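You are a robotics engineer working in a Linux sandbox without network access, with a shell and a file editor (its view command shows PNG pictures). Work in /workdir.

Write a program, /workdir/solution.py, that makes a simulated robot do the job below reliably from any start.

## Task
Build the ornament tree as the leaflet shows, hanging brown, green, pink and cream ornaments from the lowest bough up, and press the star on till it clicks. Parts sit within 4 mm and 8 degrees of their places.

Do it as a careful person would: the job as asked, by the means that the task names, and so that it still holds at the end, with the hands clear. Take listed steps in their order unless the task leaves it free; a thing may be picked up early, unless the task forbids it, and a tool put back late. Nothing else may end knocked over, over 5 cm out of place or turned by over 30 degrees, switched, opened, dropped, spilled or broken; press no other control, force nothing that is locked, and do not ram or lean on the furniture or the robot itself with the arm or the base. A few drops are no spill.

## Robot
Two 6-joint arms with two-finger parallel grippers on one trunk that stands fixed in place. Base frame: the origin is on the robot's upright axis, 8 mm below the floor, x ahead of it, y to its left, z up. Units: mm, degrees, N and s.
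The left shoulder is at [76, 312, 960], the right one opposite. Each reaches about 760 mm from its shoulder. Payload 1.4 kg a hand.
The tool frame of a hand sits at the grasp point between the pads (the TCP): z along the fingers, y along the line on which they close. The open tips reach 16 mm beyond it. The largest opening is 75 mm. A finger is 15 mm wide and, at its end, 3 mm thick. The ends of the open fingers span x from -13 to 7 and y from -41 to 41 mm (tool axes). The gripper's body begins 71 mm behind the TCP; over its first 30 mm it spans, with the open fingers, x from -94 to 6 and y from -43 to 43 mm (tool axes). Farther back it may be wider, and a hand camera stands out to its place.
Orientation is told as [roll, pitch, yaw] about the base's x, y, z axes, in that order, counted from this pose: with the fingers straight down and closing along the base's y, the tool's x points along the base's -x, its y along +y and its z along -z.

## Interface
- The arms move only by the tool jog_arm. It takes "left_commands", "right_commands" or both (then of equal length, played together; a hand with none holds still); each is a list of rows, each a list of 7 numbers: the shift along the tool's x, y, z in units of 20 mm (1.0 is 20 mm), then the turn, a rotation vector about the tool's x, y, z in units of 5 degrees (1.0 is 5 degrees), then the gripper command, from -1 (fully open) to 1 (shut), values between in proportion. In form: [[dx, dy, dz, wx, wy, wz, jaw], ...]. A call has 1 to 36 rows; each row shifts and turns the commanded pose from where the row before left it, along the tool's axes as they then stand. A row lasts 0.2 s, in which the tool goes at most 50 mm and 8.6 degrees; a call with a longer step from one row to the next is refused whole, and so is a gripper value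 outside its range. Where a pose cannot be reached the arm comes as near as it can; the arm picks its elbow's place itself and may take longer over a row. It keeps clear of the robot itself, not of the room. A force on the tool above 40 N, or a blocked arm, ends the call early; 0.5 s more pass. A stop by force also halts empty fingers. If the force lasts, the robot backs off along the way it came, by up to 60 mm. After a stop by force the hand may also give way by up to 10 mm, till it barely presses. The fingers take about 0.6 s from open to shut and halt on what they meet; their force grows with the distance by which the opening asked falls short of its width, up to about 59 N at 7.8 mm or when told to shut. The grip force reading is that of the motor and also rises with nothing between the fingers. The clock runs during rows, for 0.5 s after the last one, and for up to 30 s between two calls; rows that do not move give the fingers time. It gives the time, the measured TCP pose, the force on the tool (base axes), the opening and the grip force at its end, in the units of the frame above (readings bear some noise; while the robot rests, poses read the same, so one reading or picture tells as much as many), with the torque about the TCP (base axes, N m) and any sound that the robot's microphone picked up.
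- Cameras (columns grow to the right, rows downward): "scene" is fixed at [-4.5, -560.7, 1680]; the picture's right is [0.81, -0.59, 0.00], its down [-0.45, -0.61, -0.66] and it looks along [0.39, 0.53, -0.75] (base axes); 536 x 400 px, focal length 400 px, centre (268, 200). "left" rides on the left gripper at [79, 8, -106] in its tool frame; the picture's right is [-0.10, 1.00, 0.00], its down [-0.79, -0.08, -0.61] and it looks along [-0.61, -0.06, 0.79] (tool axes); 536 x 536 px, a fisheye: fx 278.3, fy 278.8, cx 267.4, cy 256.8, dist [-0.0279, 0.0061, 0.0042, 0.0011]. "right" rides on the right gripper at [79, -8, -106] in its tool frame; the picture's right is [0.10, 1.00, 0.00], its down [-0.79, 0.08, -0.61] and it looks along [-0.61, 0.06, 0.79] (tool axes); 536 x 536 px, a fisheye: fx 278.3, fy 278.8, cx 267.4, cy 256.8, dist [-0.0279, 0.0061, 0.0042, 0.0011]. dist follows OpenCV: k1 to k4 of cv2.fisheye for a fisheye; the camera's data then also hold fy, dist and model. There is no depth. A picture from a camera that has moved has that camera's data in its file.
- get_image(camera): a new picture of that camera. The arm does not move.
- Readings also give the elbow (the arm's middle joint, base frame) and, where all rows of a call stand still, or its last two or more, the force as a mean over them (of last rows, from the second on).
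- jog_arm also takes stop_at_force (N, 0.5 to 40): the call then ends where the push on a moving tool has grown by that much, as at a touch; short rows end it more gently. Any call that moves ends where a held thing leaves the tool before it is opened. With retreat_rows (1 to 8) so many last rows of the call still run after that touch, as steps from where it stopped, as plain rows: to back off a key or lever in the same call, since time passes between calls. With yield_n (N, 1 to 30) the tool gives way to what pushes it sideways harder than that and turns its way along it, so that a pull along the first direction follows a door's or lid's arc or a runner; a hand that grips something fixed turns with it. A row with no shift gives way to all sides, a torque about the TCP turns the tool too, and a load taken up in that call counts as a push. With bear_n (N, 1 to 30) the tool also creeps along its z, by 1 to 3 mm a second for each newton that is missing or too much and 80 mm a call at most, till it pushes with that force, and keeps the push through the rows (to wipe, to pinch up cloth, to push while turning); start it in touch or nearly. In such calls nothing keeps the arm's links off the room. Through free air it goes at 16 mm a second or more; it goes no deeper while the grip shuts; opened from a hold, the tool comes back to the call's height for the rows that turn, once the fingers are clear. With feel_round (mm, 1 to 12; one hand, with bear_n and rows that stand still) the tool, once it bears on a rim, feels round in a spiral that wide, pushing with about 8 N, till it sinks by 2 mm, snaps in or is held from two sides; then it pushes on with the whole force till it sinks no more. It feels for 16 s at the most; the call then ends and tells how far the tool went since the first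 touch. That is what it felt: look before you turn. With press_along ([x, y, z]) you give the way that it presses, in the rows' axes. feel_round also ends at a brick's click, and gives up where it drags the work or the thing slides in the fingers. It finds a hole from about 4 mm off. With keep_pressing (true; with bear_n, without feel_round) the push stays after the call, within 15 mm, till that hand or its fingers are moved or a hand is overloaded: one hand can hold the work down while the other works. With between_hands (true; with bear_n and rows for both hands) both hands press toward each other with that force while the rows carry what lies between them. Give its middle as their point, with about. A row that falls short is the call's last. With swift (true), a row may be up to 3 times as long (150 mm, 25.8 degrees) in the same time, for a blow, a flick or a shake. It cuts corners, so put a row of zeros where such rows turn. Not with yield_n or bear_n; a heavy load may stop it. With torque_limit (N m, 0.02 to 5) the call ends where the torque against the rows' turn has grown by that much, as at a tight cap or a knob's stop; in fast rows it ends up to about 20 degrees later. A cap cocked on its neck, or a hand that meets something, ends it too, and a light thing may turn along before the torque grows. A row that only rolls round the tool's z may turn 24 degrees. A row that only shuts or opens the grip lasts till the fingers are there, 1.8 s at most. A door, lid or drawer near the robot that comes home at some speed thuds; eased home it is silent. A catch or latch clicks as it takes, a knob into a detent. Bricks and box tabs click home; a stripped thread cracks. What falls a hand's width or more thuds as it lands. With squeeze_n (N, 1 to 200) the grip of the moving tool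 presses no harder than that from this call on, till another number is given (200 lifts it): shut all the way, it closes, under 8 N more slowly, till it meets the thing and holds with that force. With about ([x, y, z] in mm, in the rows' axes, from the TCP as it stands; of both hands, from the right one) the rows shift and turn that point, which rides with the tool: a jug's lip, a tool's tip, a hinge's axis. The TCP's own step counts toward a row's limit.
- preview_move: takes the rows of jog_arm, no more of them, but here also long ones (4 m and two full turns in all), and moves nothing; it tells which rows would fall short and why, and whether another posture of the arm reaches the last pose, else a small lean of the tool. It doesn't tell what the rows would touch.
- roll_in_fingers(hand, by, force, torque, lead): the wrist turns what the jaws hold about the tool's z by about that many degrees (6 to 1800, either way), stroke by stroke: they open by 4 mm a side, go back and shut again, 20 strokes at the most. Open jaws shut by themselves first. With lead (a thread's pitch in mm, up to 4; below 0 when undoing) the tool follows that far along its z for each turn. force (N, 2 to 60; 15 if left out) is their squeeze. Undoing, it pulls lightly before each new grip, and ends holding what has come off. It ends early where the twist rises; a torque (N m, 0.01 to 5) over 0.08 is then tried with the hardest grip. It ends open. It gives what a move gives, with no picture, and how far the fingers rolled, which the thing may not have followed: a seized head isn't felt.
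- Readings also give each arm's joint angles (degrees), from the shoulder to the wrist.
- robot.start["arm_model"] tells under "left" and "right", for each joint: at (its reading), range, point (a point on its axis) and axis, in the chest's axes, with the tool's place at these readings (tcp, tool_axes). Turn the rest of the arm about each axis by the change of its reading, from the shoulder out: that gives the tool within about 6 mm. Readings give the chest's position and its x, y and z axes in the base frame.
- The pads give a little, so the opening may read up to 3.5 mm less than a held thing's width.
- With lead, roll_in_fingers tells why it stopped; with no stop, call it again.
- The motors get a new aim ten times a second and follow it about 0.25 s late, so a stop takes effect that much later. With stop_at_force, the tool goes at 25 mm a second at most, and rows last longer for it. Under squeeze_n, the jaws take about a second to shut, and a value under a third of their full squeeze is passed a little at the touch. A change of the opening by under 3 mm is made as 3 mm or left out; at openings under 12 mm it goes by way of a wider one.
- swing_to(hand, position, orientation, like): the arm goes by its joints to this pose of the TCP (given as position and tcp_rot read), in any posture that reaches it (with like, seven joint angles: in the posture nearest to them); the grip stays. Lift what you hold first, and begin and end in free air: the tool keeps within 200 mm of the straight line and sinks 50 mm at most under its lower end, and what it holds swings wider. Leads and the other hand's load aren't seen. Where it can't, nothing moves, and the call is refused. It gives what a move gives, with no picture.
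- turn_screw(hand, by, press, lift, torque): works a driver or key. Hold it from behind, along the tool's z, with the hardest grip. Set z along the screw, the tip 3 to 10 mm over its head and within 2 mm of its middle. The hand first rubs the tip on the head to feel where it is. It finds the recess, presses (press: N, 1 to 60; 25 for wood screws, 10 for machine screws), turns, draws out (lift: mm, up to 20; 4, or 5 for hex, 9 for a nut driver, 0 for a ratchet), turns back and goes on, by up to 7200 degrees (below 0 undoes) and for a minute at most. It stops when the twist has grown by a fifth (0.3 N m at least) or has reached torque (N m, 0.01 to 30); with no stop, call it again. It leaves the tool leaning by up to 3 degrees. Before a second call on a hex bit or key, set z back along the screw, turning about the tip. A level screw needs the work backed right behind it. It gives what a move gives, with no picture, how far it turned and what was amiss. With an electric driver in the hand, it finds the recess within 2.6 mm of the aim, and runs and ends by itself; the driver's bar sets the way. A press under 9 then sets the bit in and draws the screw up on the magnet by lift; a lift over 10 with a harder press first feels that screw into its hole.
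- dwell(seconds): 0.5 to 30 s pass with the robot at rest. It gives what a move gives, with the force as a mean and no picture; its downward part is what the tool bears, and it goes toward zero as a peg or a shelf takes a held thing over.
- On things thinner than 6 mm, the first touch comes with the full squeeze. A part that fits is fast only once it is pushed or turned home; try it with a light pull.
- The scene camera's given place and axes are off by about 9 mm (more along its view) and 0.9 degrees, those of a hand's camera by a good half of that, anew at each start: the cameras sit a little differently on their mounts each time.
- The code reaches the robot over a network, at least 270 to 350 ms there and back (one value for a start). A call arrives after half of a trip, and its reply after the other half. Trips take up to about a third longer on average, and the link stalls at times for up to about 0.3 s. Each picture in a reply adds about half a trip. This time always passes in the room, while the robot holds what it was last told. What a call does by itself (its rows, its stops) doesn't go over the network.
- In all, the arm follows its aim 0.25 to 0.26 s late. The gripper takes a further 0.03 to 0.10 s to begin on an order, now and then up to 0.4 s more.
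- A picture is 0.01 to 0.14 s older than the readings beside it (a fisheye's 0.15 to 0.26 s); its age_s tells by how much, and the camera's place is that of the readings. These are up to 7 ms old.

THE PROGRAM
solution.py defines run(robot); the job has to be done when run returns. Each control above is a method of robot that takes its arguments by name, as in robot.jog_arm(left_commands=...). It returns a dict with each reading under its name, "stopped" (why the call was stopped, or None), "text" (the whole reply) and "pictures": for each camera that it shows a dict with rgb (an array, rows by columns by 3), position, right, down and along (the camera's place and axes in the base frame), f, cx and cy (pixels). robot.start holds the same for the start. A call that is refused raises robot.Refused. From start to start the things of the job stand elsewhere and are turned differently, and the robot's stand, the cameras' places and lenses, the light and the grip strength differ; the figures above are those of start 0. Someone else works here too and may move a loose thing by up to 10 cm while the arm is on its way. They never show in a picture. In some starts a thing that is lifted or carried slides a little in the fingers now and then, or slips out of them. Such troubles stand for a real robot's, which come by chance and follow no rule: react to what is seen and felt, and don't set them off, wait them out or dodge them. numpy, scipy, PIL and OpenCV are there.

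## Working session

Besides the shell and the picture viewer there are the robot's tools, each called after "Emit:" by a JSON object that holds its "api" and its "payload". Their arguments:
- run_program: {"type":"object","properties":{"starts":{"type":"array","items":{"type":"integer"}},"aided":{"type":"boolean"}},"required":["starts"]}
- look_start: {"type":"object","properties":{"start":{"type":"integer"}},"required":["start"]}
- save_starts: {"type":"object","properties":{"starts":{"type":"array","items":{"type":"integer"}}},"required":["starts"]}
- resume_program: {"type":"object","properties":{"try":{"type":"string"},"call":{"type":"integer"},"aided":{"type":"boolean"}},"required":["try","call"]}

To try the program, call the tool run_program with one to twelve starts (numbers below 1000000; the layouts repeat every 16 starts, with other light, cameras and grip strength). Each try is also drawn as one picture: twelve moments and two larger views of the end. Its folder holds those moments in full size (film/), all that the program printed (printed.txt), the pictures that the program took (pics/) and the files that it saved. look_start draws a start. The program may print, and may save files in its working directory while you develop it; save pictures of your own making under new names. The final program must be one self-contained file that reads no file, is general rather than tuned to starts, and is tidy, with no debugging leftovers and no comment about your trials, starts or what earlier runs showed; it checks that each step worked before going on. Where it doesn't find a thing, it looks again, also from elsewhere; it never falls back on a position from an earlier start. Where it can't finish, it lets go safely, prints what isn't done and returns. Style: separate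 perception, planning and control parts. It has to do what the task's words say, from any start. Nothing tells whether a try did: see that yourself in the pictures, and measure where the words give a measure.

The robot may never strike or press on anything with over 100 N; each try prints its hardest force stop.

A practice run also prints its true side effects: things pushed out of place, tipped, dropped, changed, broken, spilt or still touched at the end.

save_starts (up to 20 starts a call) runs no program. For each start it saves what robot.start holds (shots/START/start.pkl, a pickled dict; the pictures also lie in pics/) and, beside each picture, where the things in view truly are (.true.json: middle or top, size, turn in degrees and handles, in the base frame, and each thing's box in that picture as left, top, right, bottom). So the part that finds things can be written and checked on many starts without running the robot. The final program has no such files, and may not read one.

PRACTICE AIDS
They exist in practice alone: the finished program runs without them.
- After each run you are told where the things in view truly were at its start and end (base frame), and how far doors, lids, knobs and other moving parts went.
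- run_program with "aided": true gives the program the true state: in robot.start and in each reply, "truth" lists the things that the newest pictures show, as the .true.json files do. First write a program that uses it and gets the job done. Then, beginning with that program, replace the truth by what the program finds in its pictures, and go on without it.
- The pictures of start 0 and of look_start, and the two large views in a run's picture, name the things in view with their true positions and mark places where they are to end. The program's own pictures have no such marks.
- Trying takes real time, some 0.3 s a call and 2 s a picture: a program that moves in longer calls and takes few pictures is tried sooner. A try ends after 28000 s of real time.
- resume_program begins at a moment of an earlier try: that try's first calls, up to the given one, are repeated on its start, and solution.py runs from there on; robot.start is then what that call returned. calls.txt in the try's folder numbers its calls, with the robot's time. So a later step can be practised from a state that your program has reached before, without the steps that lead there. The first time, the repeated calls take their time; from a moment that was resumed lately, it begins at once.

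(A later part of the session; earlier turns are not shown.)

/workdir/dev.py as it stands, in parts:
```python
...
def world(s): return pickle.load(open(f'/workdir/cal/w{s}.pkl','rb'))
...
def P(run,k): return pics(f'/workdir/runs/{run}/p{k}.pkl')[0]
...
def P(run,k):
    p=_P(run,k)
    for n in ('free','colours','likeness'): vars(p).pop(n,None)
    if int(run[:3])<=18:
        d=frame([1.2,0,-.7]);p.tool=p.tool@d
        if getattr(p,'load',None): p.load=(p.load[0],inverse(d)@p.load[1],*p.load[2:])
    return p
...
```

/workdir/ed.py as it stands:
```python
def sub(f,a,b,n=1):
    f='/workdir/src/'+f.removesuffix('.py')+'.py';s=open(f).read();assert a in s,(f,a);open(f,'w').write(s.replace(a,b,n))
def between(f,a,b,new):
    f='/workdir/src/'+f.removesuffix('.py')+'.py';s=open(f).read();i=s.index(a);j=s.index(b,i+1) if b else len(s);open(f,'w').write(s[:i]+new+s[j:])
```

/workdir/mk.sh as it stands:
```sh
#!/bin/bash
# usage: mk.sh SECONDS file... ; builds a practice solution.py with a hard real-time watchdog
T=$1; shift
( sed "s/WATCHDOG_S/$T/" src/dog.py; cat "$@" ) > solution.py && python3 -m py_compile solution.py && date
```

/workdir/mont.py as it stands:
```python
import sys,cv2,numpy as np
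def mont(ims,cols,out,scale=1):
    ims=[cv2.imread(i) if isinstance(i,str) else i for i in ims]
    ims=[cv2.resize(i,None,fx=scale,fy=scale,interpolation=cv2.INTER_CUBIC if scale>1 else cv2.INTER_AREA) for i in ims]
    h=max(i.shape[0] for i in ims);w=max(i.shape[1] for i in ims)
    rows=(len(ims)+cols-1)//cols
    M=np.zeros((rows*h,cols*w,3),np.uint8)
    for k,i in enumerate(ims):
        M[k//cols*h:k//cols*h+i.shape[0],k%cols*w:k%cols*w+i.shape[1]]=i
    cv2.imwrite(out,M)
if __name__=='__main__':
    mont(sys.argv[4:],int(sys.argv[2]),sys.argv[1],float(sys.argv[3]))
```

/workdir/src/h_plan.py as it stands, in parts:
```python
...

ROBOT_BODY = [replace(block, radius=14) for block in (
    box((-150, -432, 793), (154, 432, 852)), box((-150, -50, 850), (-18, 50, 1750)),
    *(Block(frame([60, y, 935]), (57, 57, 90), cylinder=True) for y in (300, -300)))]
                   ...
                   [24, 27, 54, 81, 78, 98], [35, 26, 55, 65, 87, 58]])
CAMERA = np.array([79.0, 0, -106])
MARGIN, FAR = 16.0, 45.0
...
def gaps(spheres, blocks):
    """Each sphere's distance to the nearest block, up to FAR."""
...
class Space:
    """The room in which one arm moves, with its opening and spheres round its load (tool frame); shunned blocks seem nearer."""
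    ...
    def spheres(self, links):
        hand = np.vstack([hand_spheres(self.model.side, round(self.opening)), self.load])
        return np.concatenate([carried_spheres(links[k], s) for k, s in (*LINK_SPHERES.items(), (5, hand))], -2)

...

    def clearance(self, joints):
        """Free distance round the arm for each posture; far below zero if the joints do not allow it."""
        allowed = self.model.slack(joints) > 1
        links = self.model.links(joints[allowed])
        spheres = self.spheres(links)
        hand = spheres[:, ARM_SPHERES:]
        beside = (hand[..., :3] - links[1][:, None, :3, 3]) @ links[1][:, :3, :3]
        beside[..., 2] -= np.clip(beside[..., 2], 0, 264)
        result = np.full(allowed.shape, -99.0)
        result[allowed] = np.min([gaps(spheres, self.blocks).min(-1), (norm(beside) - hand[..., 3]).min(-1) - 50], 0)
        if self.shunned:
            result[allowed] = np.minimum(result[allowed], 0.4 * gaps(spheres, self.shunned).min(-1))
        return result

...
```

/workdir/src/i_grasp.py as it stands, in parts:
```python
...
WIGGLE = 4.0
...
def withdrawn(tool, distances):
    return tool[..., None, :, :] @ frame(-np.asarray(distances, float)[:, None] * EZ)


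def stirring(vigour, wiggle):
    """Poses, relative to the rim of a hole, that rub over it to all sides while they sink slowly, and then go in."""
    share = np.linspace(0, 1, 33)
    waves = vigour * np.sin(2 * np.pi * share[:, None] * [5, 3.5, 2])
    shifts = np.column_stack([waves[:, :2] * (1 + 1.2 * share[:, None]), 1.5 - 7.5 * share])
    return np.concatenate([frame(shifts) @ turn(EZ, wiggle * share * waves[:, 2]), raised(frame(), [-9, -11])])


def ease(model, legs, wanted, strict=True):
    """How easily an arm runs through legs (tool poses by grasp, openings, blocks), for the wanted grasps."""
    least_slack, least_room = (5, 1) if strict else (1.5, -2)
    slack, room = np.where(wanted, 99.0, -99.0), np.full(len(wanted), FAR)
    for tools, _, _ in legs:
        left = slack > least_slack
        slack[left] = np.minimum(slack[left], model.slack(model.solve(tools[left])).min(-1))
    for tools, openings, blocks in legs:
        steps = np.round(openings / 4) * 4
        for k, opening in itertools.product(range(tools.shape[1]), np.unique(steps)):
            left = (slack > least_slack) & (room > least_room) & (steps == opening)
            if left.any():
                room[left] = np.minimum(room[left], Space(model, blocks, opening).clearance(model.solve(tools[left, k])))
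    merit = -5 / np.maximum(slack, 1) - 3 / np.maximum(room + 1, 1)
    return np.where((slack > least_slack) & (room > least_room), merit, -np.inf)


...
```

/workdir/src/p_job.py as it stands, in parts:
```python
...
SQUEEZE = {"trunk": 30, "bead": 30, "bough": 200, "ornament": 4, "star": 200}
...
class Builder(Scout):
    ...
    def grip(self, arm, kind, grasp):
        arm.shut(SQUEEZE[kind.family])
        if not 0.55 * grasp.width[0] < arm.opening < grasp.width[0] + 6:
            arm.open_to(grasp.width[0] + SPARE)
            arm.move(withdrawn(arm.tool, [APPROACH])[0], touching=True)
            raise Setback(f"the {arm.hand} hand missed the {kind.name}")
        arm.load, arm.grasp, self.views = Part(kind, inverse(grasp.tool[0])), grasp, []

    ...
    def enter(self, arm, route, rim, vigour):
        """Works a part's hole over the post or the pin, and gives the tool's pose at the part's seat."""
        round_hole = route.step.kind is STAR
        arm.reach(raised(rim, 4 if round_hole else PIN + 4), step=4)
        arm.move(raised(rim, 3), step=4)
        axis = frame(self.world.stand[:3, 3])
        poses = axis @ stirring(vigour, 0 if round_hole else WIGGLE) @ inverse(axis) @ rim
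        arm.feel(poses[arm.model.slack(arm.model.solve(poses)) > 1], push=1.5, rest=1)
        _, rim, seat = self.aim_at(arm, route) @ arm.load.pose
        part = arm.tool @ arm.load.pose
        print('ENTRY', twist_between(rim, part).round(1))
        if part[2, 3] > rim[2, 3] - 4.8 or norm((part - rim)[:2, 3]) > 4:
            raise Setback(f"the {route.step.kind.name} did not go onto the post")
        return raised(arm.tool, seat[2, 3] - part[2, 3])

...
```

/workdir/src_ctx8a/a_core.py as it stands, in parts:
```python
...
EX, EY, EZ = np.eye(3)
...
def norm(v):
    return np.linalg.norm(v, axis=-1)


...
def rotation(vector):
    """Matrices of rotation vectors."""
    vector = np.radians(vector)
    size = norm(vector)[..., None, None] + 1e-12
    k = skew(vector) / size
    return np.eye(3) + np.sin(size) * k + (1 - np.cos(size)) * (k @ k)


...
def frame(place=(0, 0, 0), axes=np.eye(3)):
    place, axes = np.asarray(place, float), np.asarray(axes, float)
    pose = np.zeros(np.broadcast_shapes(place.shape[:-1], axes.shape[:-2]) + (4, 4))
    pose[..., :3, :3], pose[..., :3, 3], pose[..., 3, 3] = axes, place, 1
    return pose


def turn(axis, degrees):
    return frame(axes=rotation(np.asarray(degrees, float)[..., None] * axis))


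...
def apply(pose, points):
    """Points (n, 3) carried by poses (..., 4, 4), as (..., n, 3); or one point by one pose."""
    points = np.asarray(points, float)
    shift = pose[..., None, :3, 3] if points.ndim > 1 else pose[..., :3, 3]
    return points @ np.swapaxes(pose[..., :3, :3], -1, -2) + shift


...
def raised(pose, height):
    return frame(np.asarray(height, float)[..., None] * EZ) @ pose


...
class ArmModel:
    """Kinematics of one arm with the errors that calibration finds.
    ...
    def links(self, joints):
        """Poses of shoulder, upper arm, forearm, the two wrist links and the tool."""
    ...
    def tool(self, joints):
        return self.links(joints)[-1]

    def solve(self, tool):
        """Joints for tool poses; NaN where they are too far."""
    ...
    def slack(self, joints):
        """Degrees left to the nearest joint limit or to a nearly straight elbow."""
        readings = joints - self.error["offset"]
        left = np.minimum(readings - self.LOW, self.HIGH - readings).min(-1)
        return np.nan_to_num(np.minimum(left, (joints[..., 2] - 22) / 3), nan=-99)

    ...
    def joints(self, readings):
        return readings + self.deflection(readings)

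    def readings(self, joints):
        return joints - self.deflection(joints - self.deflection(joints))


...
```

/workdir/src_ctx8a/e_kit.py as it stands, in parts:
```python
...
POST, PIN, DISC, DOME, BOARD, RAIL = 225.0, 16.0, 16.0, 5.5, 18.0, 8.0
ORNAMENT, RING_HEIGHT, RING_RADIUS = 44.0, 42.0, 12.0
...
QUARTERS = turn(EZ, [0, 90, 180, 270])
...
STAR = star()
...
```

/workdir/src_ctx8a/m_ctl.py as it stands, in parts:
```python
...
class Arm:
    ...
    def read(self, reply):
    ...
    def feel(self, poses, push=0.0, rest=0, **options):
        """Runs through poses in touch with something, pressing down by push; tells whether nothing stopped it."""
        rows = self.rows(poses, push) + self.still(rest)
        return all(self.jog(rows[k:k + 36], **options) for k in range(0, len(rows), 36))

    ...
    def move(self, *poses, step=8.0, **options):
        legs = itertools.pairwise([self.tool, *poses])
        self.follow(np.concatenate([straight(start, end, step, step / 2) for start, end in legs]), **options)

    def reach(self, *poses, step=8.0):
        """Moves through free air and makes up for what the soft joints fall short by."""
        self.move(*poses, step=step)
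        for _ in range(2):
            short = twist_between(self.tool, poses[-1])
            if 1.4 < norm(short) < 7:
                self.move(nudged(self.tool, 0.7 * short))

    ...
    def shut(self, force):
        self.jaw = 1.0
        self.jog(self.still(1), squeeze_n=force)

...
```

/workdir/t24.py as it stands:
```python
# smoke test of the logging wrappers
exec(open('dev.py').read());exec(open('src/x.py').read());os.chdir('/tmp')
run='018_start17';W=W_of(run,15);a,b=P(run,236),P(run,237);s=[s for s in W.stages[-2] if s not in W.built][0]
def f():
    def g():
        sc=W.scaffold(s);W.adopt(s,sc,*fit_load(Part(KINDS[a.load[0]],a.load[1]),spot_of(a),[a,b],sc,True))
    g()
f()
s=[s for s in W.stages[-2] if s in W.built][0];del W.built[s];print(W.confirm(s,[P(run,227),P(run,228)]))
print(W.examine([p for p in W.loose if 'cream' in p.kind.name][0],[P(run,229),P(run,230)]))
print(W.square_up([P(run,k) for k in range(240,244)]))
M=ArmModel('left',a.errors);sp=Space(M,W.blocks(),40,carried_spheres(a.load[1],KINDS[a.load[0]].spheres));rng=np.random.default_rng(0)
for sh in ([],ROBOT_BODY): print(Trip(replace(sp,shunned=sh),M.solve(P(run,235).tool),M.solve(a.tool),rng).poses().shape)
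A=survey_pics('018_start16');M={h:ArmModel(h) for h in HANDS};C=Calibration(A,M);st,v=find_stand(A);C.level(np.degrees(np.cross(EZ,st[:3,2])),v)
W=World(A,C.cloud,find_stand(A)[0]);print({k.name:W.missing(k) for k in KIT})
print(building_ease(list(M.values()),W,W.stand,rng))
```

```bash
cd /workdir && cat dev.py | head -40; cat > /tmp/a.py <<'E'
exec(open('dev.py').read())
import glob
run='022_start18'
for k in range(200,260):
    try:p=P(run,k)
    except Exception: break
    if p.hand=='right' and norm(p.tool[:3,3]-[399.1,260.1,980.8])<1:
        M=ArmModel('right',p.errors);N=ArmModel('right');sp=Space(M,ROBOT_BODY,19);print(k,M.error['base'],M.error['offset'])
        for z in (880,870,861,850,843):
            t=p.tool.copy();t[2,3]=z;q=M.solve(withdrawn(t,[0,20,45]))
            print(z,gaps(sp.spheres(M.links(q)),ROBOT_BODY).min(-1)+14,gaps(sp.spheres(N.links(M.readings(q))),ROBOT_BODY).min(-1)+14,gaps(sp.spheres(M.links(q-M.error['offset']))-np.r_[M.error['base'],0],ROBOT_BODY).min(-1)+14,gaps(sp.spheres(M.links(q)),ROBOT_BODY).argmin(-1),q[0].round())
E
timeout 300 python3 /tmp/a.py
```

```text
import os
os.environ['OMP_NUM_THREADS']='1';os.environ['OPENBLAS_NUM_THREADS']='1'
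import time,glob,pickle,json,sys
for _f in sorted(glob.glob('/workdir/src/[a-z]_*.py')): exec(compile(open(_f).read(),_f,'exec'))
np.set_printoptions(precision=2,suppress=True,linewidth=170)
from mont import mont
def rpy_pose(p,r): return frame(p,Rotation.from_euler('xyz',r,degrees=True).as_matrix()@np.diag([-1.,1,-1]))
def mounts(s):
    d=pickle.load(open(f'/workdir/shots/{s}/start.pkl','rb'))
    return {h:inverse(rpy_pose(d[h+'_position'],d[h+'_tcp_rot']))@stated_camera(d['pictures'][h]) for h in HANDS}
def crop(p,c,half,scale,pts=None,flip=True,gain=1):
    u=p.project(np.asarray(c,float)) if len(c)==3 else np.asarray(c,float);s=-scale if flip else scale;W=round(2*half*scale)
    M=np.array([[s,0,W/2-s*u[0]],[0,s,W/2-s*u[1]]]);im=cv2.warpAffine(cv2.convertScaleAbs(p.rgb[...,::-1],alpha=gain),M,(W,W),flags=cv2.INTER_CUBIC)
    for k,P in enumerate(pts or []):
        P=np.atleast_2d(P);uv=p.project(P) if P.shape[-1]==3 else P
        for x in uv*s+M[:,2]:
            if abs(x).max()<1e4: cv2.circle(im,tuple(int(v) for v in np.round(x*4)),4,[(0,0,255),(255,255,0),(255,0,255),(0,255,0)][k%4],-1,cv2.LINE_AA,2)
    return im
def pics(path):
    out=[]
    for d in pickle.load(open(path,'rb')) if isinstance(path,str) else path:
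        p=Picture.__new__(Picture);p.__dict__.update(d);out.append(p)
    return out
def ortho(p,origin,ax,ay,xr,yr,res=0.25,grid=10,gain=1):
    xs=np.arange(xr[0],xr[1],res);ys=np.arange(yr[1],yr[0],-res)
    uv=p.project(np.asarray(origin,float)+xs[None,:,None]*ax+ys[:,None,None]*ay).astype(np.float32)
    im=cv2.remap(cv2.convertScaleAbs(p.rgb[...,::-1],alpha=gain),uv,None,cv2.INTER_CUBIC)
    if grid:
        for x in range(int(np.ceil(xr[0]/grid))*grid,int(xr[1]),grid):
            for y in range(int(np.ceil(yr[0]/grid))*grid,int(yr[1]),grid):
                cv2.circle(im,(int(round((x-xr[0])/res)),int(round((yr[1]-y)/res))),2 if x%(5*grid)==0 and y%(5*grid)==0 else 1,(0,0,255) if x==0 or y==0 else (255,255,0),-1)
    return im
def cal(s):
    P,E,L=pickle.load(open(f'/workdir/cal/{s}.pkl','rb'));return pics(P),{h:ArmModel(h,E[h]) for h in HANDS},L

def show(gs,p,half=None,size=300,c=None,gain=1.3):
    g=gs[0];c=g.pose[:3,3] if c is None else c;h=(half or 45)*278/norm(c-p.eye)
    return crop(p,c,h,size/2/h,[apply(g.pose,m[1]) for g in gs for m in visible_marks(g,gs,p)],gain=gain)
def truth(s):
    T={}
246 [ 6.87  3.71 -1.69] [ 0.49  0.04  0.37  3.01  1.44 -2.28]
880 [ 18.17   2.98 -12.62] [19.61  5.71 -7.12] [ 17.18   2.63 -11.36] [6 6 6] [ 72.  70.  75. -55. 159.  90.]
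870 [ 14.54  -1.88 -20.27] [ 14.69  -0.66 -16.06] [ 12.94  -3.01 -19.86] [6 6 6] [ 72.  72.  74. -56. 159.  90.]
861 [ 12.56  -4.64 -25.36] [ 11.42  -5.12 -23.32] [ 10.38  -6.58 -26.26] [6 6 6] [ 72.  74.  73. -57. 159.  90.]
850 [ 11.92  -5.55 -27.25] [  9.18  -8.28 -29.6 ] [  9.13  -8.38 -30.13] [6 6 6] [ 72.  76.  72. -57. 159.  90.]
843 [ 11.93  -5.54 -27.24] [  8.85  -8.73 -30.6 ] [  9.13  -8.37 -30.14] [6 6 6] [ 72.  77.  71. -58. 159.  90.]
```

```bash
cd /workdir && cat > /tmp/e.py <<'E'
from ed import *
between('i_grasp','def stirring(','def ease(','''def rocking(corner, vigour):
    """Poses, relative to the post's top, that dip one corner of a square hole over it, then level and wiggle it down."""
    rows = np.arange(31)
    shift, height, tilt, wiggle = (np.interp(rows, [0, 4, 10, 25, 30], course) for course in (
        [1.3, 1.3, -1.3 - 1.2 * vigour, -1.3 - 1.2 * vigour, 0], [3, -2, -2.5, -5, -10], [4, 4, 4, -2 / vigour, 0], [0, 0, 1, 1, 0]))
    return (frame(shift[:, None] * corner + height[:, None] * EZ) @ turn(np.cross(EZ, corner), vigour * tilt)
            @ turn(EZ, (WIGGLE - 2 + 1.5 * vigour) * wiggle * np.sin(rows * np.pi / 3)))


def circling(vigour):
    """Poses, relative to the pin's top, that circle a round hole over it while they sink."""
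    phases = np.linspace(0, 1080, 19)
    shifts = 1.5 * vigour * np.sin(np.radians(phases / 6))[:, None] * (rotation(phases[:, None] * EZ) @ EX)
    return np.concatenate([raised(frame(), [3]), raised(frame(shifts), np.linspace(0, -7, 19)), raised(frame(), [-9, -11])])


''')
between('p_job','        round_hole = route.step.kind is STAR\n','        _, rim, seat =','''        stand, round_hole = self.world.stand, route.step.kind is STAR
        corner = min((stand @ QUARTERS @ turn(EZ, 45))[:, :3, 0], key=lambda way: way @ (stand[:3, 3] - apply(rim, WRIST)))
        poses = frame(stand[:3, 3]) @ (circling(vigour) if round_hole else rocking(corner, vigour)) @ frame(-stand[:3, 3]) @ rim
        poses = poses[arm.model.slack(arm.model.solve(poses)) > 1]
        arm.reach(raised(rim, 4 if round_hole else PIN + 4), step=4)
        arm.move(raised(rim, 3 if round_hole else 10), *poses[:1], step=4)
        arm.feel([*poses, raised(rim, -10.5)], push=1.5, rest=1)
''')
sub('i_grasp','raised(frame(), [-9, -11])])','raised(frame(), [-9])])')
sub('i_grasp','[3, -2, -2.5, -5, -10]','[3, -2, -2.5, -5, -9]')
sub('h_plan','CAMERA = np.array([79.0, 0, -106])','CAMERA, WRIST = np.array([[79.0, 0, -106], [-44, 0, -166]])')
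sub('h_plan','radius=14','radius=8')
sub('h_plan','''        result[allowed] = np.min([gaps(spheres, self.blocks).min(-1), (norm(beside) - hand[..., 3]).min(-1) - 50], 0)
''','''        result[allowed] = np.min([gaps(spheres, self.blocks).min(-1), (norm(beside) - hand[..., 3]).min(-1) - 50,
                                  self.reckoned_room(joints[allowed])], 0)
''')
sub('h_plan','''    def clearance(self, joints):''','''    def reckoned_room(self, joints):
        """How far the arm is from where the robot, which goes by its motors' readings, keeps it off its body."""
        spheres = self.spheres(self.model.links(joints - self.model.error["offset"])) - np.r_[self.model.error["base"], 0]
        return gaps(spheres + [0, 0, 0, 7], ROBOT_BODY).min(-1)

    def clearance(self, joints):''')
sub('p_job','''        arm.shut(SQUEEZE[kind.family])
''','''        arm.shut(SQUEEZE[kind.family])
        if kind.family == "ornament" and arm.opening > ORNAMENT - 2.5:
            arm.shut(SQUEEZE[kind.family] + 2)
''')
E
PYTHONPATH=. python3 /tmp/e.py; grep -n "ORNAMENT\b" src/e_kit.py | head -3; timeout 900 python3 t24.py 2>&1 | tail -12; grep -h "^GRIP" runs/021_*/log.txt | head
```

```text
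6:ORNAMENT, RING_HEIGHT, RING_RADIUS = 44.0, 42.0, 12.0
shot 3 square_up 0.77 wood0.85 walnut0.79 fir0.74 wire0.79
   rivals [0.28 0.27 0.27 0.29 0.31 0.32 0.78 0.79 0.78 0.78 0.78 0.33 0.29 0.3  0.29 0.28 0.29 0.29] [-0.3 -0.3 -0.2  0.2 -0.1 80.3]
True
   trip 3 0 top 1148.0 load
(18, 4, 4)
   trip 3 0 top 1148.0 load
(23, 4, 4)
   rivals [0.83 0.79 0.83] [  0.1   1.3  12.1   0.6   0.6 113.6]
LINKS 135
   rivals [0.83 0.81 0.83] [  0.9  -1.1  16.    0.    0.  113.5]
{'star': 0, 'bead': 0, 'longest bough': 0, 'long bough': 0, 'short bough': 0, 'shortest bough': 0, 'trunk': 0, 'cream drop': 0, 'pink drop': 0, 'green ball': 0, 'brown ball': 0}
-16.03243389543909
```

```bash
cd /workdir && ./mk.sh 7000 src/[a-z]_*.py src/x.py
```

```text
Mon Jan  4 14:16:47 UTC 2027
```

Emit:
{"api": "run_program", "payload": {"starts": [24,25,26,27,60,29,30,31,34]}}

```text
start 24: the program ran to its end; ended at 2136 s after 767 calls; force stops 0; side effects: none; picture: runs/023_start24/film.png
truly, at the start (base frame, mm): ornament tree stand middle [339.0, 218.0, 862.0], turned -167.0 degrees; turned trunk middle [195.0, -119.0, 784.0], turned -102.0 degrees; longest fir bough middle [505.0, 538.0, 767.0], turned -95.0 degrees; little brown paper ball middle [248.0, 121.0, 752.0], turned 130.0 degrees; little brown paper ball middle [213.0, -63.0, 790.0], turned -113.0 degrees; trunk bead middle [246.0, -180.0, 769.0], turned -113.0 degrees; long fir bough middle [443.0, 543.0, 767.0], turned -95.0 degrees; little green paper ball middle [312.0, -18.0, 790.0], turned -113.0 degrees; little green paper ball middle [281.0, -91.0, 790.0], turned -113.0 degrees; trunk bead middle [306.0, -205.0, 769.0], turned -113.0 degrees; short fir bough middle [380.0, 549.0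, 767.0], turned -95.0 degrees; little pink paper drop middle [380.0, -46.0, 790.0], turned -113.0 degrees; little pink paper drop middle [350.0, -120.0, 790.0], turned -113.0 degrees; trunk bead middle [366.0, -230.0, 769.0], turned -113.0 degrees; shortest fir bough middle [322.0, 609.0, 767.0], turned -95.0 degrees; little cream paper drop middle [449.0, -75.0, 790.0], turned -113.0 degrees
truly, at the end (base frame, mm): ornament tree stand middle [343.0, 216.0, 862.0], turned -167.0 degrees; longest fir bough middle [343.0, 216.0, 828.0], turned -167.0 degrees; little brown paper ball middle [450.0, 241.0, 791.0], turned -166.0 degrees; little brown paper ball middle [236.0, 190.0, 791.0], turned -165.0 degrees; trunk bead middle [343.0, 216.0, 944.0], turned 12.0 degrees; long fir bough middle [343.0, 216.0, 875.0], turned -77.0 degrees; little green paper ball middle [324.0, 306.0, 838.0], turned -73.0 degrees; short fir bough middle [343.0, 216.0, 922.0], turned -167.0 degrees; little pink paper drop middle [413.0, 233.0, 885.0], turned -170.0 degrees; trunk bead middle [343.0, 216.0, 897.0], turned -78.0 degrees; shortest fir bough middle [349.0, 579.0, 764.0], turned -91.0 degrees; little cream paper drop middle [449.0, -75.0, 790.0], turned -113.0 degrees; little cream paper drop middle [418.0, -149.0, 790.0], turned -113.0 degrees; gold star middle [300.0, 432.0, 760.0], turned -92.0 degrees; brass bell box middle [220.0, -606.0, 751.0], turned -101.0 degrees; paper drop box middle [131.0, -593.0, 754.0], turned -102.0 degrees

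start 25: the program ran to its end; ended at 1217 s after 438 calls; force stops 0; side effects: none; picture: runs/023_start25/film.png
truly, at the start (base frame, mm): ornament tree stand middle [449.0, 33.0, 864.0], turned 133.0 degrees; turned trunk middle [266.0, -350.0, 786.0], turned -62.0 degrees; longest fir bough middle [571.0, 321.0, 769.0], turned -99.0 degrees; little brown paper ball middle [306.0, -171.0, 792.0], turned -125.0 degrees; little brown paper ball middle [273.0, -249.0, 792.0], turned 93.0 degrees; trunk bead middle [348.0, -387.0, 771.0], turned -92.0 degrees; long fir bough middle [509.0, 331.0, 769.0], turned -99.0 degrees; little green paper ball middle [423.0, -100.0, 754.0], turned -150.0 degrees; little green paper ball middle [349.0, -292.0, 792.0], turned -92.0 degrees; trunk bead middle [413.0, -390.0, 771.0], turned -92.0 degrees; short fir bough middle [446.0, 341.0, 769.0], turned -99.0 degrees; little pink paper drop middle [426.0, -215.0, 792.0], turned -92.0 degrees; little pink paper drop middle [423.0, -295.0, 792.0], turned -92.0 degrees; trunk bead middle [477.0, -392.0, 771.0], turned -92.0 degrees; shortest fir bough middle [393.0, 406.0, 769.0], turned -99.0 degrees; little cream paper drop middle [500.0, -218.0, 792.0], turned -92.0 degrees
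truly, at the end (base frame, mm): ornament tree stand middle [449.0, 40.0, 864.0], turned 128.0 degrees; turned trunk middle [449.0, 40.0, 790.0], turned 37.0 degrees; longest fir bough middle [449.0, 40.0, 827.0], turned -143.0 degrees; little brown paper ball middle [334.0, 20.0, 753.0], turned -119.0 degrees; little brown paper ball middle [251.0, -67.0, 754.0], turned -38.0 degrees; trunk bead middle [348.0, -387.0, 771.0], turned -92.0 degrees; long fir bough middle [509.0, 331.0, 769.0], turned -99.0 degrees; little green paper ball middle [423.0, -100.0, 754.0], turned -150.0 degrees; little green paper ball middle [349.0, -292.0, 792.0], turned -92.0 degrees; trunk bead middle [413.0, -390.0, 771.0], turned -92.0 degrees; short fir bough middle [447.0, 341.0, 769.0], turned -99.0 degrees; little pink paper drop middle [426.0, -215.0, 792.0], turned -92.0 degrees; little pink paper drop middle [423.0, -295.0, 792.0], turned -92.0 degrees; trunk bead middle [477.0, -392.0, 771.0], turned -92.0 degrees; shortest fir bough middle [394.0, 406.0, 769.0], turned -99.0 degrees; little cream paper drop middle [500.0, -218.0, 792.0], turned -92.0 degrees

start 26: the program ran to its end; ended at 2431 s after 863 calls; force stops 0; side effects: none; picture: runs/023_start26/film.png
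truly, at the start (base frame, mm): ornament tree stand middle [476.0, 200.0, 877.0], turned -149.0 degrees; turned trunk middle [355.0, -174.0, 799.0], turned -125.0 degrees; longest fir bough middle [546.0, 535.0, 781.0], turned -96.0 degrees; little brown paper ball middle [374.0, -30.0, 804.0], turned -88.0 degrees; little brown paper ball middle [376.0, -110.0, 804.0], turned -88.0 degrees; trunk bead middle [455.0, -202.0, 784.0], turned -88.0 degrees; long fir bough middle [484.0, 541.0, 781.0], turned -96.0 degrees; little green paper ball middle [388.0, 83.0, 766.0], turned -35.0 degrees; little green paper ball middle [450.0, -107.0, 804.0], turned -88.0 degrees; trunk bead middle [520.0, -201.0, 784.0], turned -88.0 degrees; short fir bough middle [421.0, 547.0, 781.0], turned -96.0 degrees; little pink paper drop middle [522.0, -25.0, 805.0], turned -88.0 degrees; little pink paper drop middle [524.0, -105.0, 805.0], turned -88.0 degrees; trunk bead middle [585.0, -199.0, 784.0], turned -88.0 degrees; shortest fir bough middle [364.0, 609.0, 781.0], turned -96.0 degrees; little cream paper drop middle [596.0, -23.0, 805.0], turned -88.0 degrees
truly, at the end (base frame, mm): ornament tree stand middle [474.0, 202.0, 877.0], turned -149.0 degrees; turned trunk middle [474.0, 202.0, 803.0], turned -149.0 degrees; longest fir bough middle [474.0, 202.0, 842.0], turned -59.0 degrees; little brown paper ball middle [416.0, 296.0, 805.0], turned -58.0 degrees; little brown paper ball middle [532.0, 109.0, 805.0], turned -58.0 degrees; trunk bead middle [474.0, 202.0, 865.0], turned -59.0 degrees; long fir bough middle [474.0, 202.0, 889.0], turned -148.0 degrees; little green paper ball middle [397.0, 152.0, 852.0], turned 33.0 degrees; little green paper ball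 middle [552.0, 251.0, 852.0], turned 32.0 degrees; trunk bead middle [474.0, 202.0, 911.0], turned -61.0 degrees; short fir bough middle [474.0, 202.0, 936.0], turned 122.0 degrees; little pink paper drop middle [435.0, 263.0, 899.0], turned -58.0 degrees; little pink paper drop middle [511.0, 141.0, 899.0], turned -58.0 degrees; trunk bead middle [474.0, 203.0, 958.0], turned -58.0 degrees; shortest fir bough middle [474.0, 203.0, 983.0], turned -150.0 degrees; little cream paper drop middle [521.0, 228.0, 946.0], turned 23.0 degrees

start 27: the program ran to its end; ended at 2460 s after 909 calls; force stops 0; side effects: none; picture: runs/023_start27/film.png
truly, at the start (base frame, mm): ornament tree stand middle [411.0, 59.0, 865.0], turned -111.0 degrees; turned trunk middle [331.0, -269.0, 787.0], turned -59.0 degrees; longest fir bough middle [560.0, 374.0, 770.0], turned -85.0 degrees; little brown paper ball middle [361.0, -109.0, 793.0], turned -91.0 degrees; little brown paper ball middle [359.0, -189.0, 793.0], turned -91.0 degrees; trunk bead middle [433.0, -286.0, 772.0], turned -91.0 degrees; long fir bough middle [497.0, 369.0, 770.0], turned -85.0 degrees; little green paper ball middle [435.0, -111.0, 793.0], turned -91.0 degrees; little green paper ball middle [371.0, -394.0, 755.0], turned 32.0 degrees; trunk bead middle [498.0, -287.0, 772.0], turned -91.0 degrees; short fir bough middle [434.0, 364.0, 770.0], turned -85.0 degrees; little pink paper drop middle [509.0, -112.0, 793.0], turned -91.0 degrees; little pink paper drop middle [507.0, -192.0, 793.0], turned -91.0 degrees; trunk bead middle [563.0, -288.0, 772.0], turned -91.0 degrees; shortest fir bough middle [367.0, 413.0, 770.0], turned -85.0 degrees; little cream paper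 drop middle [583.0, -113.0, 793.0], turned -91.0 degrees
truly, at the end (base frame, mm): ornament tree stand middle [416.0, 61.0, 865.0], turned -106.0 degrees; turned trunk middle [415.0, 61.0, 791.0], turned -16.0 degrees; longest fir bough middle [416.0, 61.0, 831.0], turned -15.0 degrees; little brown paper ball middle [310.0, 91.0, 794.0], turned -19.0 degrees; little brown paper ball middle [522.0, 33.0, 794.0], turned 166.0 degrees; trunk bead middle [415.0, 61.0, 853.0], turned -15.0 degrees; long fir bough middle [416.0, 61.0, 878.0], turned -107.0 degrees; little green paper ball middle [390.0, -27.0, 841.0], turned -106.0 degrees; little green paper ball middle [441.0, 149.0, 841.0], turned -105.0 degrees; trunk bead middle [416.0, 61.0, 900.0], turned -105.0 degrees; short fir bough middle [416.0, 61.0, 925.0], turned 164.0 degrees; little pink paper drop middle [347.0, 82.0, 888.0], turned 164.0 degrees; little pink paper drop middle [485.0, 40.0, 888.0], turned -19.0 degrees; trunk bead middle [416.0, 61.0, 947.0], turned -105.0 degrees; shortest fir bough middle [416.0, 61.0, 972.0], turned 73.0 degrees; little cream paper drop middle [582.0, -113.0, 793.0], turned -91.0 degrees

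start 60: the program ran to its end; ended at 2510 s after 931 calls; force stops 0; side effects: none; picture: runs/023_start60/film.png
truly, at the start (base frame, mm): ornament tree stand middle [562.0, 130.0, 871.0], turned -110.0 degrees; turned trunk middle [449.0, -336.0, 759.0], turned 1.0 degrees; longest fir bough middle [637.0, 520.0, 775.0], turned -80.0 degrees; little brown paper ball middle [368.0, -56.0, 799.0], turned -89.0 degrees; little brown paper ball middle [369.0, -136.0, 799.0], turned -89.0 degrees; trunk bead middle [446.0, -230.0, 778.0], turned -89.0 degrees; long fir bough middle [574.0, 509.0, 775.0], turned -80.0 degrees; little green paper ball middle [374.0, -271.0, 799.0], turned 130.0 degrees; little green paper ball middle [443.0, -135.0, 799.0], turned -89.0 degrees; trunk bead middle [511.0, -229.0, 778.0], turned -89.0 degrees; short fir bough middle [512.0, 498.0, 775.0], turned -80.0 degrees; little pink paper drop middle [516.0, -54.0, 799.0], turned -89.0 degrees; little pink paper drop middle [517.0, -134.0, 799.0], turned -89.0 degrees; trunk bead middle [576.0, -229.0, 778.0], turned -89.0 degrees; shortest fir bough middle [441.0, 542.0, 775.0], turned -80.0 degrees; little cream paper drop middle [590.0, -53.0, 799.0], turned -89.0 degrees
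truly, at the end (base frame, mm): ornament tree stand middle [565.0, 130.0, 871.0], turned -108.0 degrees; turned trunk middle [565.0, 130.0, 797.0], turned 163.0 degrees; longest fir bough middle [565.0, 130.0, 836.0], turned 72.0 degrees; little brown paper ball middle [600.0, 234.0, 799.0], turned -109.0 degrees; little brown paper ball middle [529.0, 26.0, 799.0], turned -109.0 degrees; trunk bead middle [565.0, 130.0, 906.0], turned -108.0 degrees; long fir bough middle [565.0, 130.0, 883.0], turned 161.0 degrees; little green paper ball middle [652.0, 101.0, 846.0], turned 163.0 degrees; little green paper ball middle [478.0, 161.0, 846.0], turned -20.0 degrees; trunk bead middle [565.0, 130.0, 953.0], turned -18.0 degrees; short fir bough middle [565.0, 130.0, 930.0], turned 71.0 degrees; little pink paper drop middle [587.0, 198.0, 893.0], turned -108.0 degrees; little pink paper drop middle [542.0, 62.0, 893.0], turned -125.0 degrees; trunk bead middle [565.0, 130.0, 859.0], turned -107.0 degrees; shortest fir bough middle [565.0, 130.0, 977.0], turned -18.0 degrees; little cream paper drop middle [514.0, 147.0, 940.0], turned -13.0 degrees

start 29: the program ran to its end; ended at 2890 s after 1139 calls; force stops 0; side effects: fir star on the floor; picture: runs/023_start29/film.png
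truly, at the start (base frame, mm): ornament tree stand middle [400.0, 168.0, 868.0], turned 136.0 degrees; turned trunk middle [423.0, 3.0, 790.0], turned 74.0 degrees; longest fir bough middle [489.0, 530.0, 773.0], turned -79.0 degrees; little brown paper ball middle [335.0, -207.0, 796.0], turned -114.0 degrees; little brown paper ball middle [338.0, -329.0, 758.0], turned 143.0 degrees; trunk bead middle [420.0, -214.0, 775.0], turned -94.0 degrees; long fir bough middle [427.0, 518.0, 773.0], turned -79.0 degrees; little green paper ball middle [419.0, -322.0, 758.0], turned 177.0 degrees; little green paper ball middle [335.0, 6.0, 796.0], turned 3.0 degrees; trunk bead middle [485.0, -219.0, 775.0], turned -94.0 degrees; short fir bough middle [365.0, 506.0, 773.0], turned -79.0 degrees; little pink paper drop middle [505.0, -45.0, 796.0], turned -94.0 degrees; little pink paper drop middle [499.0, -125.0, 796.0], turned -94.0 degrees; trunk bead middle [549.0, -224.0, 775.0], turned -94.0 degrees; shortest fir bough middle [293.0, 548.0, 773.0], turned -79.0 degrees; little cream paper drop middle [578.0, -51.0, 796.0], turned -94.0 degrees
truly, at the end (base frame, mm): ornament tree stand middle [406.0, 167.0, 868.0], turned 134.0 degrees; turned trunk middle [406.0, 167.0, 794.0], turned -134.0 degrees; longest fir bough middle [406.0, 167.0, 834.0], turned 134.0 degrees; little brown paper ball middle [331.0, 247.0, 797.0], turned 133.0 degrees; little brown paper ball middle [483.0, 88.0, 797.0], turned 135.0 degrees; trunk bead middle [407.0, 167.0, 856.0], turned -46.0 degrees; long fir bough middle [406.0, 167.0, 880.0], turned 44.0 degrees; little green paper ball middle [472.0, 231.0, 843.0], turned 44.0 degrees; little green paper ball middle [339.0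, 104.0, 843.0], turned 43.0 degrees; trunk bead middle [406.0, 167.0, 903.0], turned -46.0 degrees; short fir bough middle [406.0, 167.0, 927.0], turned -46.0 degrees; little pink paper drop middle [357.0, 219.0, 890.0], turned -46.0 degrees; little pink paper drop middle [455.0, 114.0, 890.0], turned -47.0 degrees; trunk bead middle [406.0, 167.0, 950.0], turned -47.0 degrees; shortest fir bough middle [406.0, 167.0, 974.0], turned -136.0 degrees; little cream paper drop middle [368.0, 129.0, 937.0], turned -134.0 degrees

start 30: the program ran to its end; ended at 2402 s after 845 calls; force stops 0; side effects: none; picture: runs/023_start30/film.png
truly, at the start (base frame, mm): ornament tree stand middle [372.0, 198.0, 873.0], turned 25.0 degrees; turned trunk middle [283.0, -203.0, 795.0], turned 27.0 degrees; longest fir bough middle [484.0, 484.0, 777.0], turned -81.0 degrees; little brown paper ball middle [275.0, -58.0, 800.0], turned -82.0 degrees; little brown paper ball middle [222.0, 50.0, 762.0], turned -159.0 degrees; trunk bead middle [375.0, -221.0, 780.0], turned -82.0 degrees; long fir bough middle [421.0, 475.0, 777.0], turned -81.0 degrees; little green paper ball middle [349.0, -48.0, 800.0], turned -82.0 degrees; little green paper ball middle [487.0, -315.0, 762.0], turned 45.0 degrees; trunk bead middle [439.0, -212.0, 780.0], turned -82.0 degrees; short fir bough middle [359.0, 466.0, 777.0], turned -81.0 degrees; little pink paper drop middle [422.0, -38.0, 800.0], turned -82.0 degrees; little pink paper drop middle [433.0, -117.0, 800.0], turned -82.0 degrees; trunk bead middle [503.0, -203.0, 780.0], turned -82.0 degrees; shortest fir bough middle [288.0, 511.0, 777.0], turned -81.0 degrees; little cream paper drop middle [495.0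, -27.0, 800.0], turned -82.0 degrees
truly, at the end (base frame, mm): ornament tree stand middle [374.0, 197.0, 873.0], turned 25.0 degrees; turned trunk middle [374.0, 197.0, 799.0], turned 26.0 degrees; longest fir bough middle [374.0, 197.0, 838.0], turned 116.0 degrees; little brown paper ball middle [328.0, 297.0, 801.0], turned -66.0 degrees; little brown paper ball middle [420.0, 97.0, 801.0], turned -65.0 degrees; trunk bead middle [374.0, 197.0, 907.0], turned -65.0 degrees; long fir bough middle [374.0, 197.0, 885.0], turned -154.0 degrees; little green paper ball middle [292.0, 155.0, 848.0], turned 29.0 degrees; little green paper ball middle [456.0, 239.0, 848.0], turned 27.0 degrees; trunk bead middle [374.0, 197.0, 860.0], turned -64.0 degrees; short fir bough middle [374.0, 197.0, 932.0], turned 115.0 degrees; little pink paper drop middle [344.0, 263.0, 895.0], turned -65.0 degrees; little pink paper drop middle [404.0, 132.0, 895.0], turned -65.0 degrees; trunk bead middle [374.0, 197.0, 954.0], turned -65.0 degrees; shortest fir bough middle [374.0, 197.0, 979.0], turned -155.0 degrees; little cream paper drop middle [326.0, 173.0, 942.0], turned 23.0 degrees

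start 31: the program ran to its end; ended at 1208 s after 459 calls; force stops 0; side effects: none; picture: runs/023_start31/film.png
truly, at the start (base frame, mm): ornament tree stand middle [469.0, 166.0, 866.0], turned -170.0 degrees; turned trunk middle [221.0, -338.0, 754.0], turned -32.0 degrees; longest fir bough middle [510.0, 432.0, 771.0], turned -102.0 degrees; little brown paper ball middle [255.0, -230.0, 794.0], turned 64.0 degrees; little brown paper ball middle [256.0, -141.0, 794.0], turned -100.0 degrees; trunk bead middle [315.0, -247.0, 773.0], turned -100.0 degrees; long fir bough middle [448.0, 445.0, 771.0], turned -102.0 degrees; little green paper ball middle [365.0, 26.0, 756.0], turned 165.0 degrees; little green paper ball middle [329.0, -153.0, 794.0], turned -100.0 degrees; trunk bead middle [379.0, -258.0, 773.0], turned -100.0 degrees; short fir bough middle [386.0, 458.0, 771.0], turned -102.0 degrees; little pink paper drop middle [415.0, -86.0, 794.0], turned -100.0 degrees; little pink paper drop middle [402.0, -165.0, 794.0], turned -100.0 degrees; trunk bead middle [444.0, -269.0, 773.0], turned -100.0 degrees; shortest fir bough middle [336.0, 524.0, 771.0], turned -102.0 degrees; little cream paper drop middle [488.0, -99.0, 794.0], turned -100.0 degrees
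truly, at the end (base frame, mm): ornament tree stand middle [466.0, 166.0, 866.0], turned -173.0 degrees; turned trunk middle [465.0, 165.0, 792.0], turned 8.0 degrees; longest fir bough middle [466.0, 166.0, 829.0], turned -85.0 degrees; little brown paper ball middle [448.0, 314.0, 792.0], turned 68.0 degrees; little brown paper ball middle [445.0, 267.0, 776.0], turned -53.0 degrees; trunk bead middle [315.0, -247.0, 773.0], turned -100.0 degrees; long fir bough middle [448.0, 445.0, 771.0], turned -102.0 degrees; little green paper ball middle [365.0, 26.0, 756.0], turned 165.0 degrees; little green paper ball middle [329.0, -153.0, 794.0], turned -100.0 degrees; trunk bead middle [379.0, -258.0, 773.0], turned -100.0 degrees; short fir bough middle [386.0, 458.0, 771.0], turned -102.0 degrees; little pink paper drop middle [415.0, -86.0, 794.0], turned -100.0 degrees; little pink paper drop middle [402.0, -165.0, 794.0], turned -100.0 degrees; trunk bead middle [443.0, -269.0, 773.0], turned -100.0 degrees; shortest fir bough middle [336.0, 524.0, 771.0], turned -102.0 degrees; little cream paper drop middle [488.0, -99.0, 794.0], turned -100.0 degrees

start 34: the program ran to its end; ended at 2766 s after 1017 calls; force stops 0; side effects: none; picture: runs/023_start34/film.png
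truly, at the start (base frame, mm): ornament tree stand middle [466.0, 286.0, 866.0], turned 3.0 degrees; turned trunk middle [317.0, -88.0, 788.0], turned -60.0 degrees; longest fir bough middle [475.0, 590.0, 770.0], turned -86.0 degrees; little brown paper ball middle [321.0, 57.0, 794.0], turned -84.0 degrees; little brown paper ball middle [329.0, -22.0, 794.0], turned -84.0 degrees; trunk bead middle [414.0, -109.0, 773.0], turned -84.0 degrees; long fir bough middle [412.0, 586.0, 770.0], turned -86.0 degrees; little green paper ball middle [368.0, -231.0, 755.0], turned -135.0 degrees; little green paper ball middle [399.0, -58.0, 794.0], turned -168.0 degrees; trunk bead middle [479.0, -103.0, 773.0], turned -84.0 degrees; short fir bough middle [349.0, 581.0, 770.0], turned -86.0 degrees; little pink paper drop middle [468.0, 72.0, 794.0], turned -84.0 degrees; little pink paper drop middle [476.0, -7.0, 794.0], turned -84.0 degrees; trunk bead middle [544.0, -96.0, 773.0], turned -84.0 degrees; shortest fir bough middle [282.0, 632.0, 770.0], turned -86.0 degrees; little cream paper drop middle [542.0, 80.0, 794.0], turned -84.0 degrees
truly, at the end (base frame, mm): ornament tree stand middle [467.0, 289.0, 866.0], turned 4.0 degrees; turned trunk middle [467.0, 289.0, 792.0], turned 4.0 degrees; longest fir bough middle [467.0, 289.0, 831.0], turned -86.0 degrees; little brown paper ball middle [475.0, 179.0, 794.0], turned 94.0 degrees; little brown paper ball middle [461.0, 399.0, 794.0], turned -86.0 degrees; trunk bead middle [467.0, 289.0, 901.0], turned -86.0 degrees; long fir bough middle [467.0, 289.0, 878.0], turned -176.0 degrees; little green paper ball middle [558.0, 296.0, 841.0], turned -176.0 degrees; little green paper ball middle [375.0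, 284.0, 841.0], turned -177.0 degrees; trunk bead middle [466.0, 289.0, 948.0], turned -86.0 degrees; short fir bough middle [467.0, 289.0, 925.0], turned -86.0 degrees; little pink paper drop middle [461.0, 361.0, 888.0], turned -86.0 degrees; little pink paper drop middle [470.0, 217.0, 888.0], turned -87.0 degrees; trunk bead middle [467.0, 289.0, 854.0], turned 4.0 degrees; shortest fir bough middle [467.0, 289.0, 972.0], turned -176.0 degrees; little cream paper drop middle [413.0, 286.0, 935.0], turned 8.0 degrees
```

```bash
cd /workdir; cp -r src src_ctx9a; for s in 24 25 26 27 60 29 30 31 34; do echo "## $s"; grep -n -E "^(Trying|Giving|Not done|The tree|The hands|NOWAY|!!)" runs/023_start$s/log.txt | cut -c1-230; done
```

```text
## 24
327:NOWAY 1 [[33.1, 9.0, 137.2, -60.1, 44.9, 33.0], [32.5, 7.6, 143.3, 32.3, 97.0, 49.7]] [45.  8.]
328:Trying again: found no free way for the arm.
368:Trying again: the brown ball is not to be seen in the fingers.
437:Trying again: the bead is no longer where it was.
971:!!1982 l n20  [418.3 527.4 830.6] lead [0. 0. 0. 0. 0. 0.] F [2. 2. 1.] w 0.0 stopped in row 4 (left hand): the held thing left the tool; the commanded pose is now the measured one
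972:Trying again: the shortest bough slipped out of the left hand.
1007:Trying again: found no way to take the shortest bough to its place.
1013:Trying again: found no way to take the shortest bough to its place.
1019:Trying again: found no way to take the shortest bough to its place.
1025:Giving up: found no way to take the shortest bough to its place.
1030:Not done: shortest bough, cream drop, cream drop, star.
## 25
220:Trying again: the brown ball is not in its place.
266:Trying again: the brown ball is not to be seen in the fingers.
334:Trying again: the brown ball is not in its place.
412:!!930 r n14  [344.5 -47.6 815.4] lead [0. 0. 0. 0. 0. 0.] F [ 1.  0. -0.] w 10.4 stopped in row 11 (right hand): the held thing left the tool; the commanded pose is now the measured one
413:Trying again: the brown ball slipped out of the right hand.
517:Giving up: the brown ball is not in its place.
522:Not done: brown ball, brown ball, bead, long bough, green ball, green ball, bead, short bough, pink drop, pink drop, bead, shortest bough, cream drop, cream drop, star.
## 26
647:Trying again: a pose is out of reach.
1011:Trying again: the cream drop is no longer where it was.
1071:Trying again: the cream drop is no longer where it was.
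1160:!!2180 l n5  [511.  239.3 953.3] lead [0. 0. 0. 0. 0. 0.] F [ 1. -1.  0.] w 19.4 stopped in row 5 (left hand): the held thing left the tool; the commanded pose is now the measured one
1254:!!2350 l n3  [456.9 210.1 998.4] lead [ -9.3  -3.9 -24.7  -1.4   8.5  -0.7] F [ 4. -4. 10.] w 18.7 heard: snap
1314:The tree is complete.
## 27
950:Trying again: the shortest bough is not in its place.
993:Trying again: the post is not to be seen.
1034:Trying again: the post is not to be seen.
1076:Trying again: the post is not to be seen.
1118:Giving up: the post is not to be seen.
1123:Not done: shortest bough, cream drop, cream drop, star.
## 60
501:!!966 l n6  [472.7 164.4 848.6] lead [0. 0. 0. 0. 0. 0.] F [-2.  0.  1.] w 38.8 left hand out of reach, approached as far as the arm can: row 6 (row 6: the arm would meet the other arm; short by 3.0 mm and 0.0 degrees)
502:Trying again: the left arm was held up on its way.
517:!!977 l n5  [474.  162.8 851.1] lead [0. 0. 0. 0. 0. 0.] F [-3.  1.  0.] w 38.8 left hand out of reach, approached as far as the arm can: row 5 (row 5: the arm would meet the other arm; short by 5.0 mm and 0.0 degrees)
518:Trying again: the left arm was held up on its way.
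519:!!978 l n6  [474.  162.8 851.1] lead [0. 0. 0. 0. 0. 0.] F [-2.  1.  0.] w 38.8 left hand out of reach, approached as far as the arm can: row 1 (row 1: the arm would meet the other arm; short by 6.0 mm and 1.0 degrees)
520:Trying again: the left arm was held up on its way.
659:Trying again: the bead is no longer where it was.
969:Trying again: the bead did not go onto the post.
1267:Trying again: the star did not go onto the post.
1296:!!2438 r n3  [ 568.6  128.  1022.2] lead [ -8.   -5.9 -54.   -6.2  10.5   0.4] F [-1.  0. 13.] w 9.1 heard: snap
1356:The tree is complete.
## 29
162:Trying again: the longest bough did not go onto the post.
731:!!1437 r n7  [ 491.5 -129.9  822.9] lead [0. 0. 0. 0. 0. 0.] F [ 1.  1. -2.] w 22.4 stopped in row 7 (right hand): the held thing left the tool; the commanded pose is now the measured one
732:Trying again: the pink drop slipped out of the right hand.
1033:!!2051 l n1 {'squeeze_n': 200} [247.6 464.1 770.9] lead [-1.8  2.2 -0.3  0.9  0.4 -0.2] F [-0.  0.  1.] w 0.0 heard: thud, thud
1036:Trying again: the left hand missed the star.
1097:Trying again: found no star.
1154:Trying again: found no star.
1211:Trying again: found no star.
1269:Giving up: found no star.
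1273:Not done: star.
## 30
267:Trying again: the brown ball is not to be seen in the fingers.
301:Trying again: the brown ball is not to be seen in the fingers.
561:!!1135 r n1  [386.3 -85.2 956.6] lead [0. 0. 0. 0. 0. 0.] F [ 1. -0. -1.] w 54.8 heard: thud stopped in row 1 (left hand): the held thing left the tool; the commanded pose is now the measured one
567:Trying again: the green ball slipped out of the left hand.
1151:Trying again: the star did not go onto the post.
1179:!!2326 l n3  [352.  187.8 991.6] lead [-14.1  -0.2 -20.9   1.1   6.3  -2.7] F [ 3. -2. 10.] w 17.4 heard: snap
1239:The tree is complete.
## 31
260:Trying again: the place of the brown ball is not to be seen.
302:Trying again: the post is not to be seen.
346:Trying again: the post is not to be seen.
421:Trying again: the brown ball is not in its place.
475:Giving up: found no way to take the brown ball to its place.
480:Not done: brown ball, brown ball, bead, long bough, green ball, green ball, bead, short bough, pink drop, pink drop, bead, shortest bough, cream drop, cream drop, star.
## 34
125:!!332 l n36  [454.3 442.2 953.5] lead [0. 0. 0. 0. 0. 0.] F [-0.  0. -0.] w 0.0 stopped in row 15 (left hand): the held thing left the tool; the commanded pose is now the measured one
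126:Trying again: the longest bough slipped out of the left hand.
222:Trying again: the longest bough did not go onto the post.
244:Trying again: the longest bough did not go onto the post.
265:Trying again: the longest bough did not go onto the post.
267:Trying again: the longest bough keeps catching.
485:Trying again: the bead is no longer where it was.
882:Trying again: the short bough did not go onto the post.
1374:Trying again: the star did not go onto the post.
1401:!!2690 r n3  [ 462.5  277.7 1016. ] lead [ -2.   -1.7 -41.8  -6.6   5.7   0.7] F [-2. -2. 10.] w 9.0 heard: snap
1461:The tree is complete.
```

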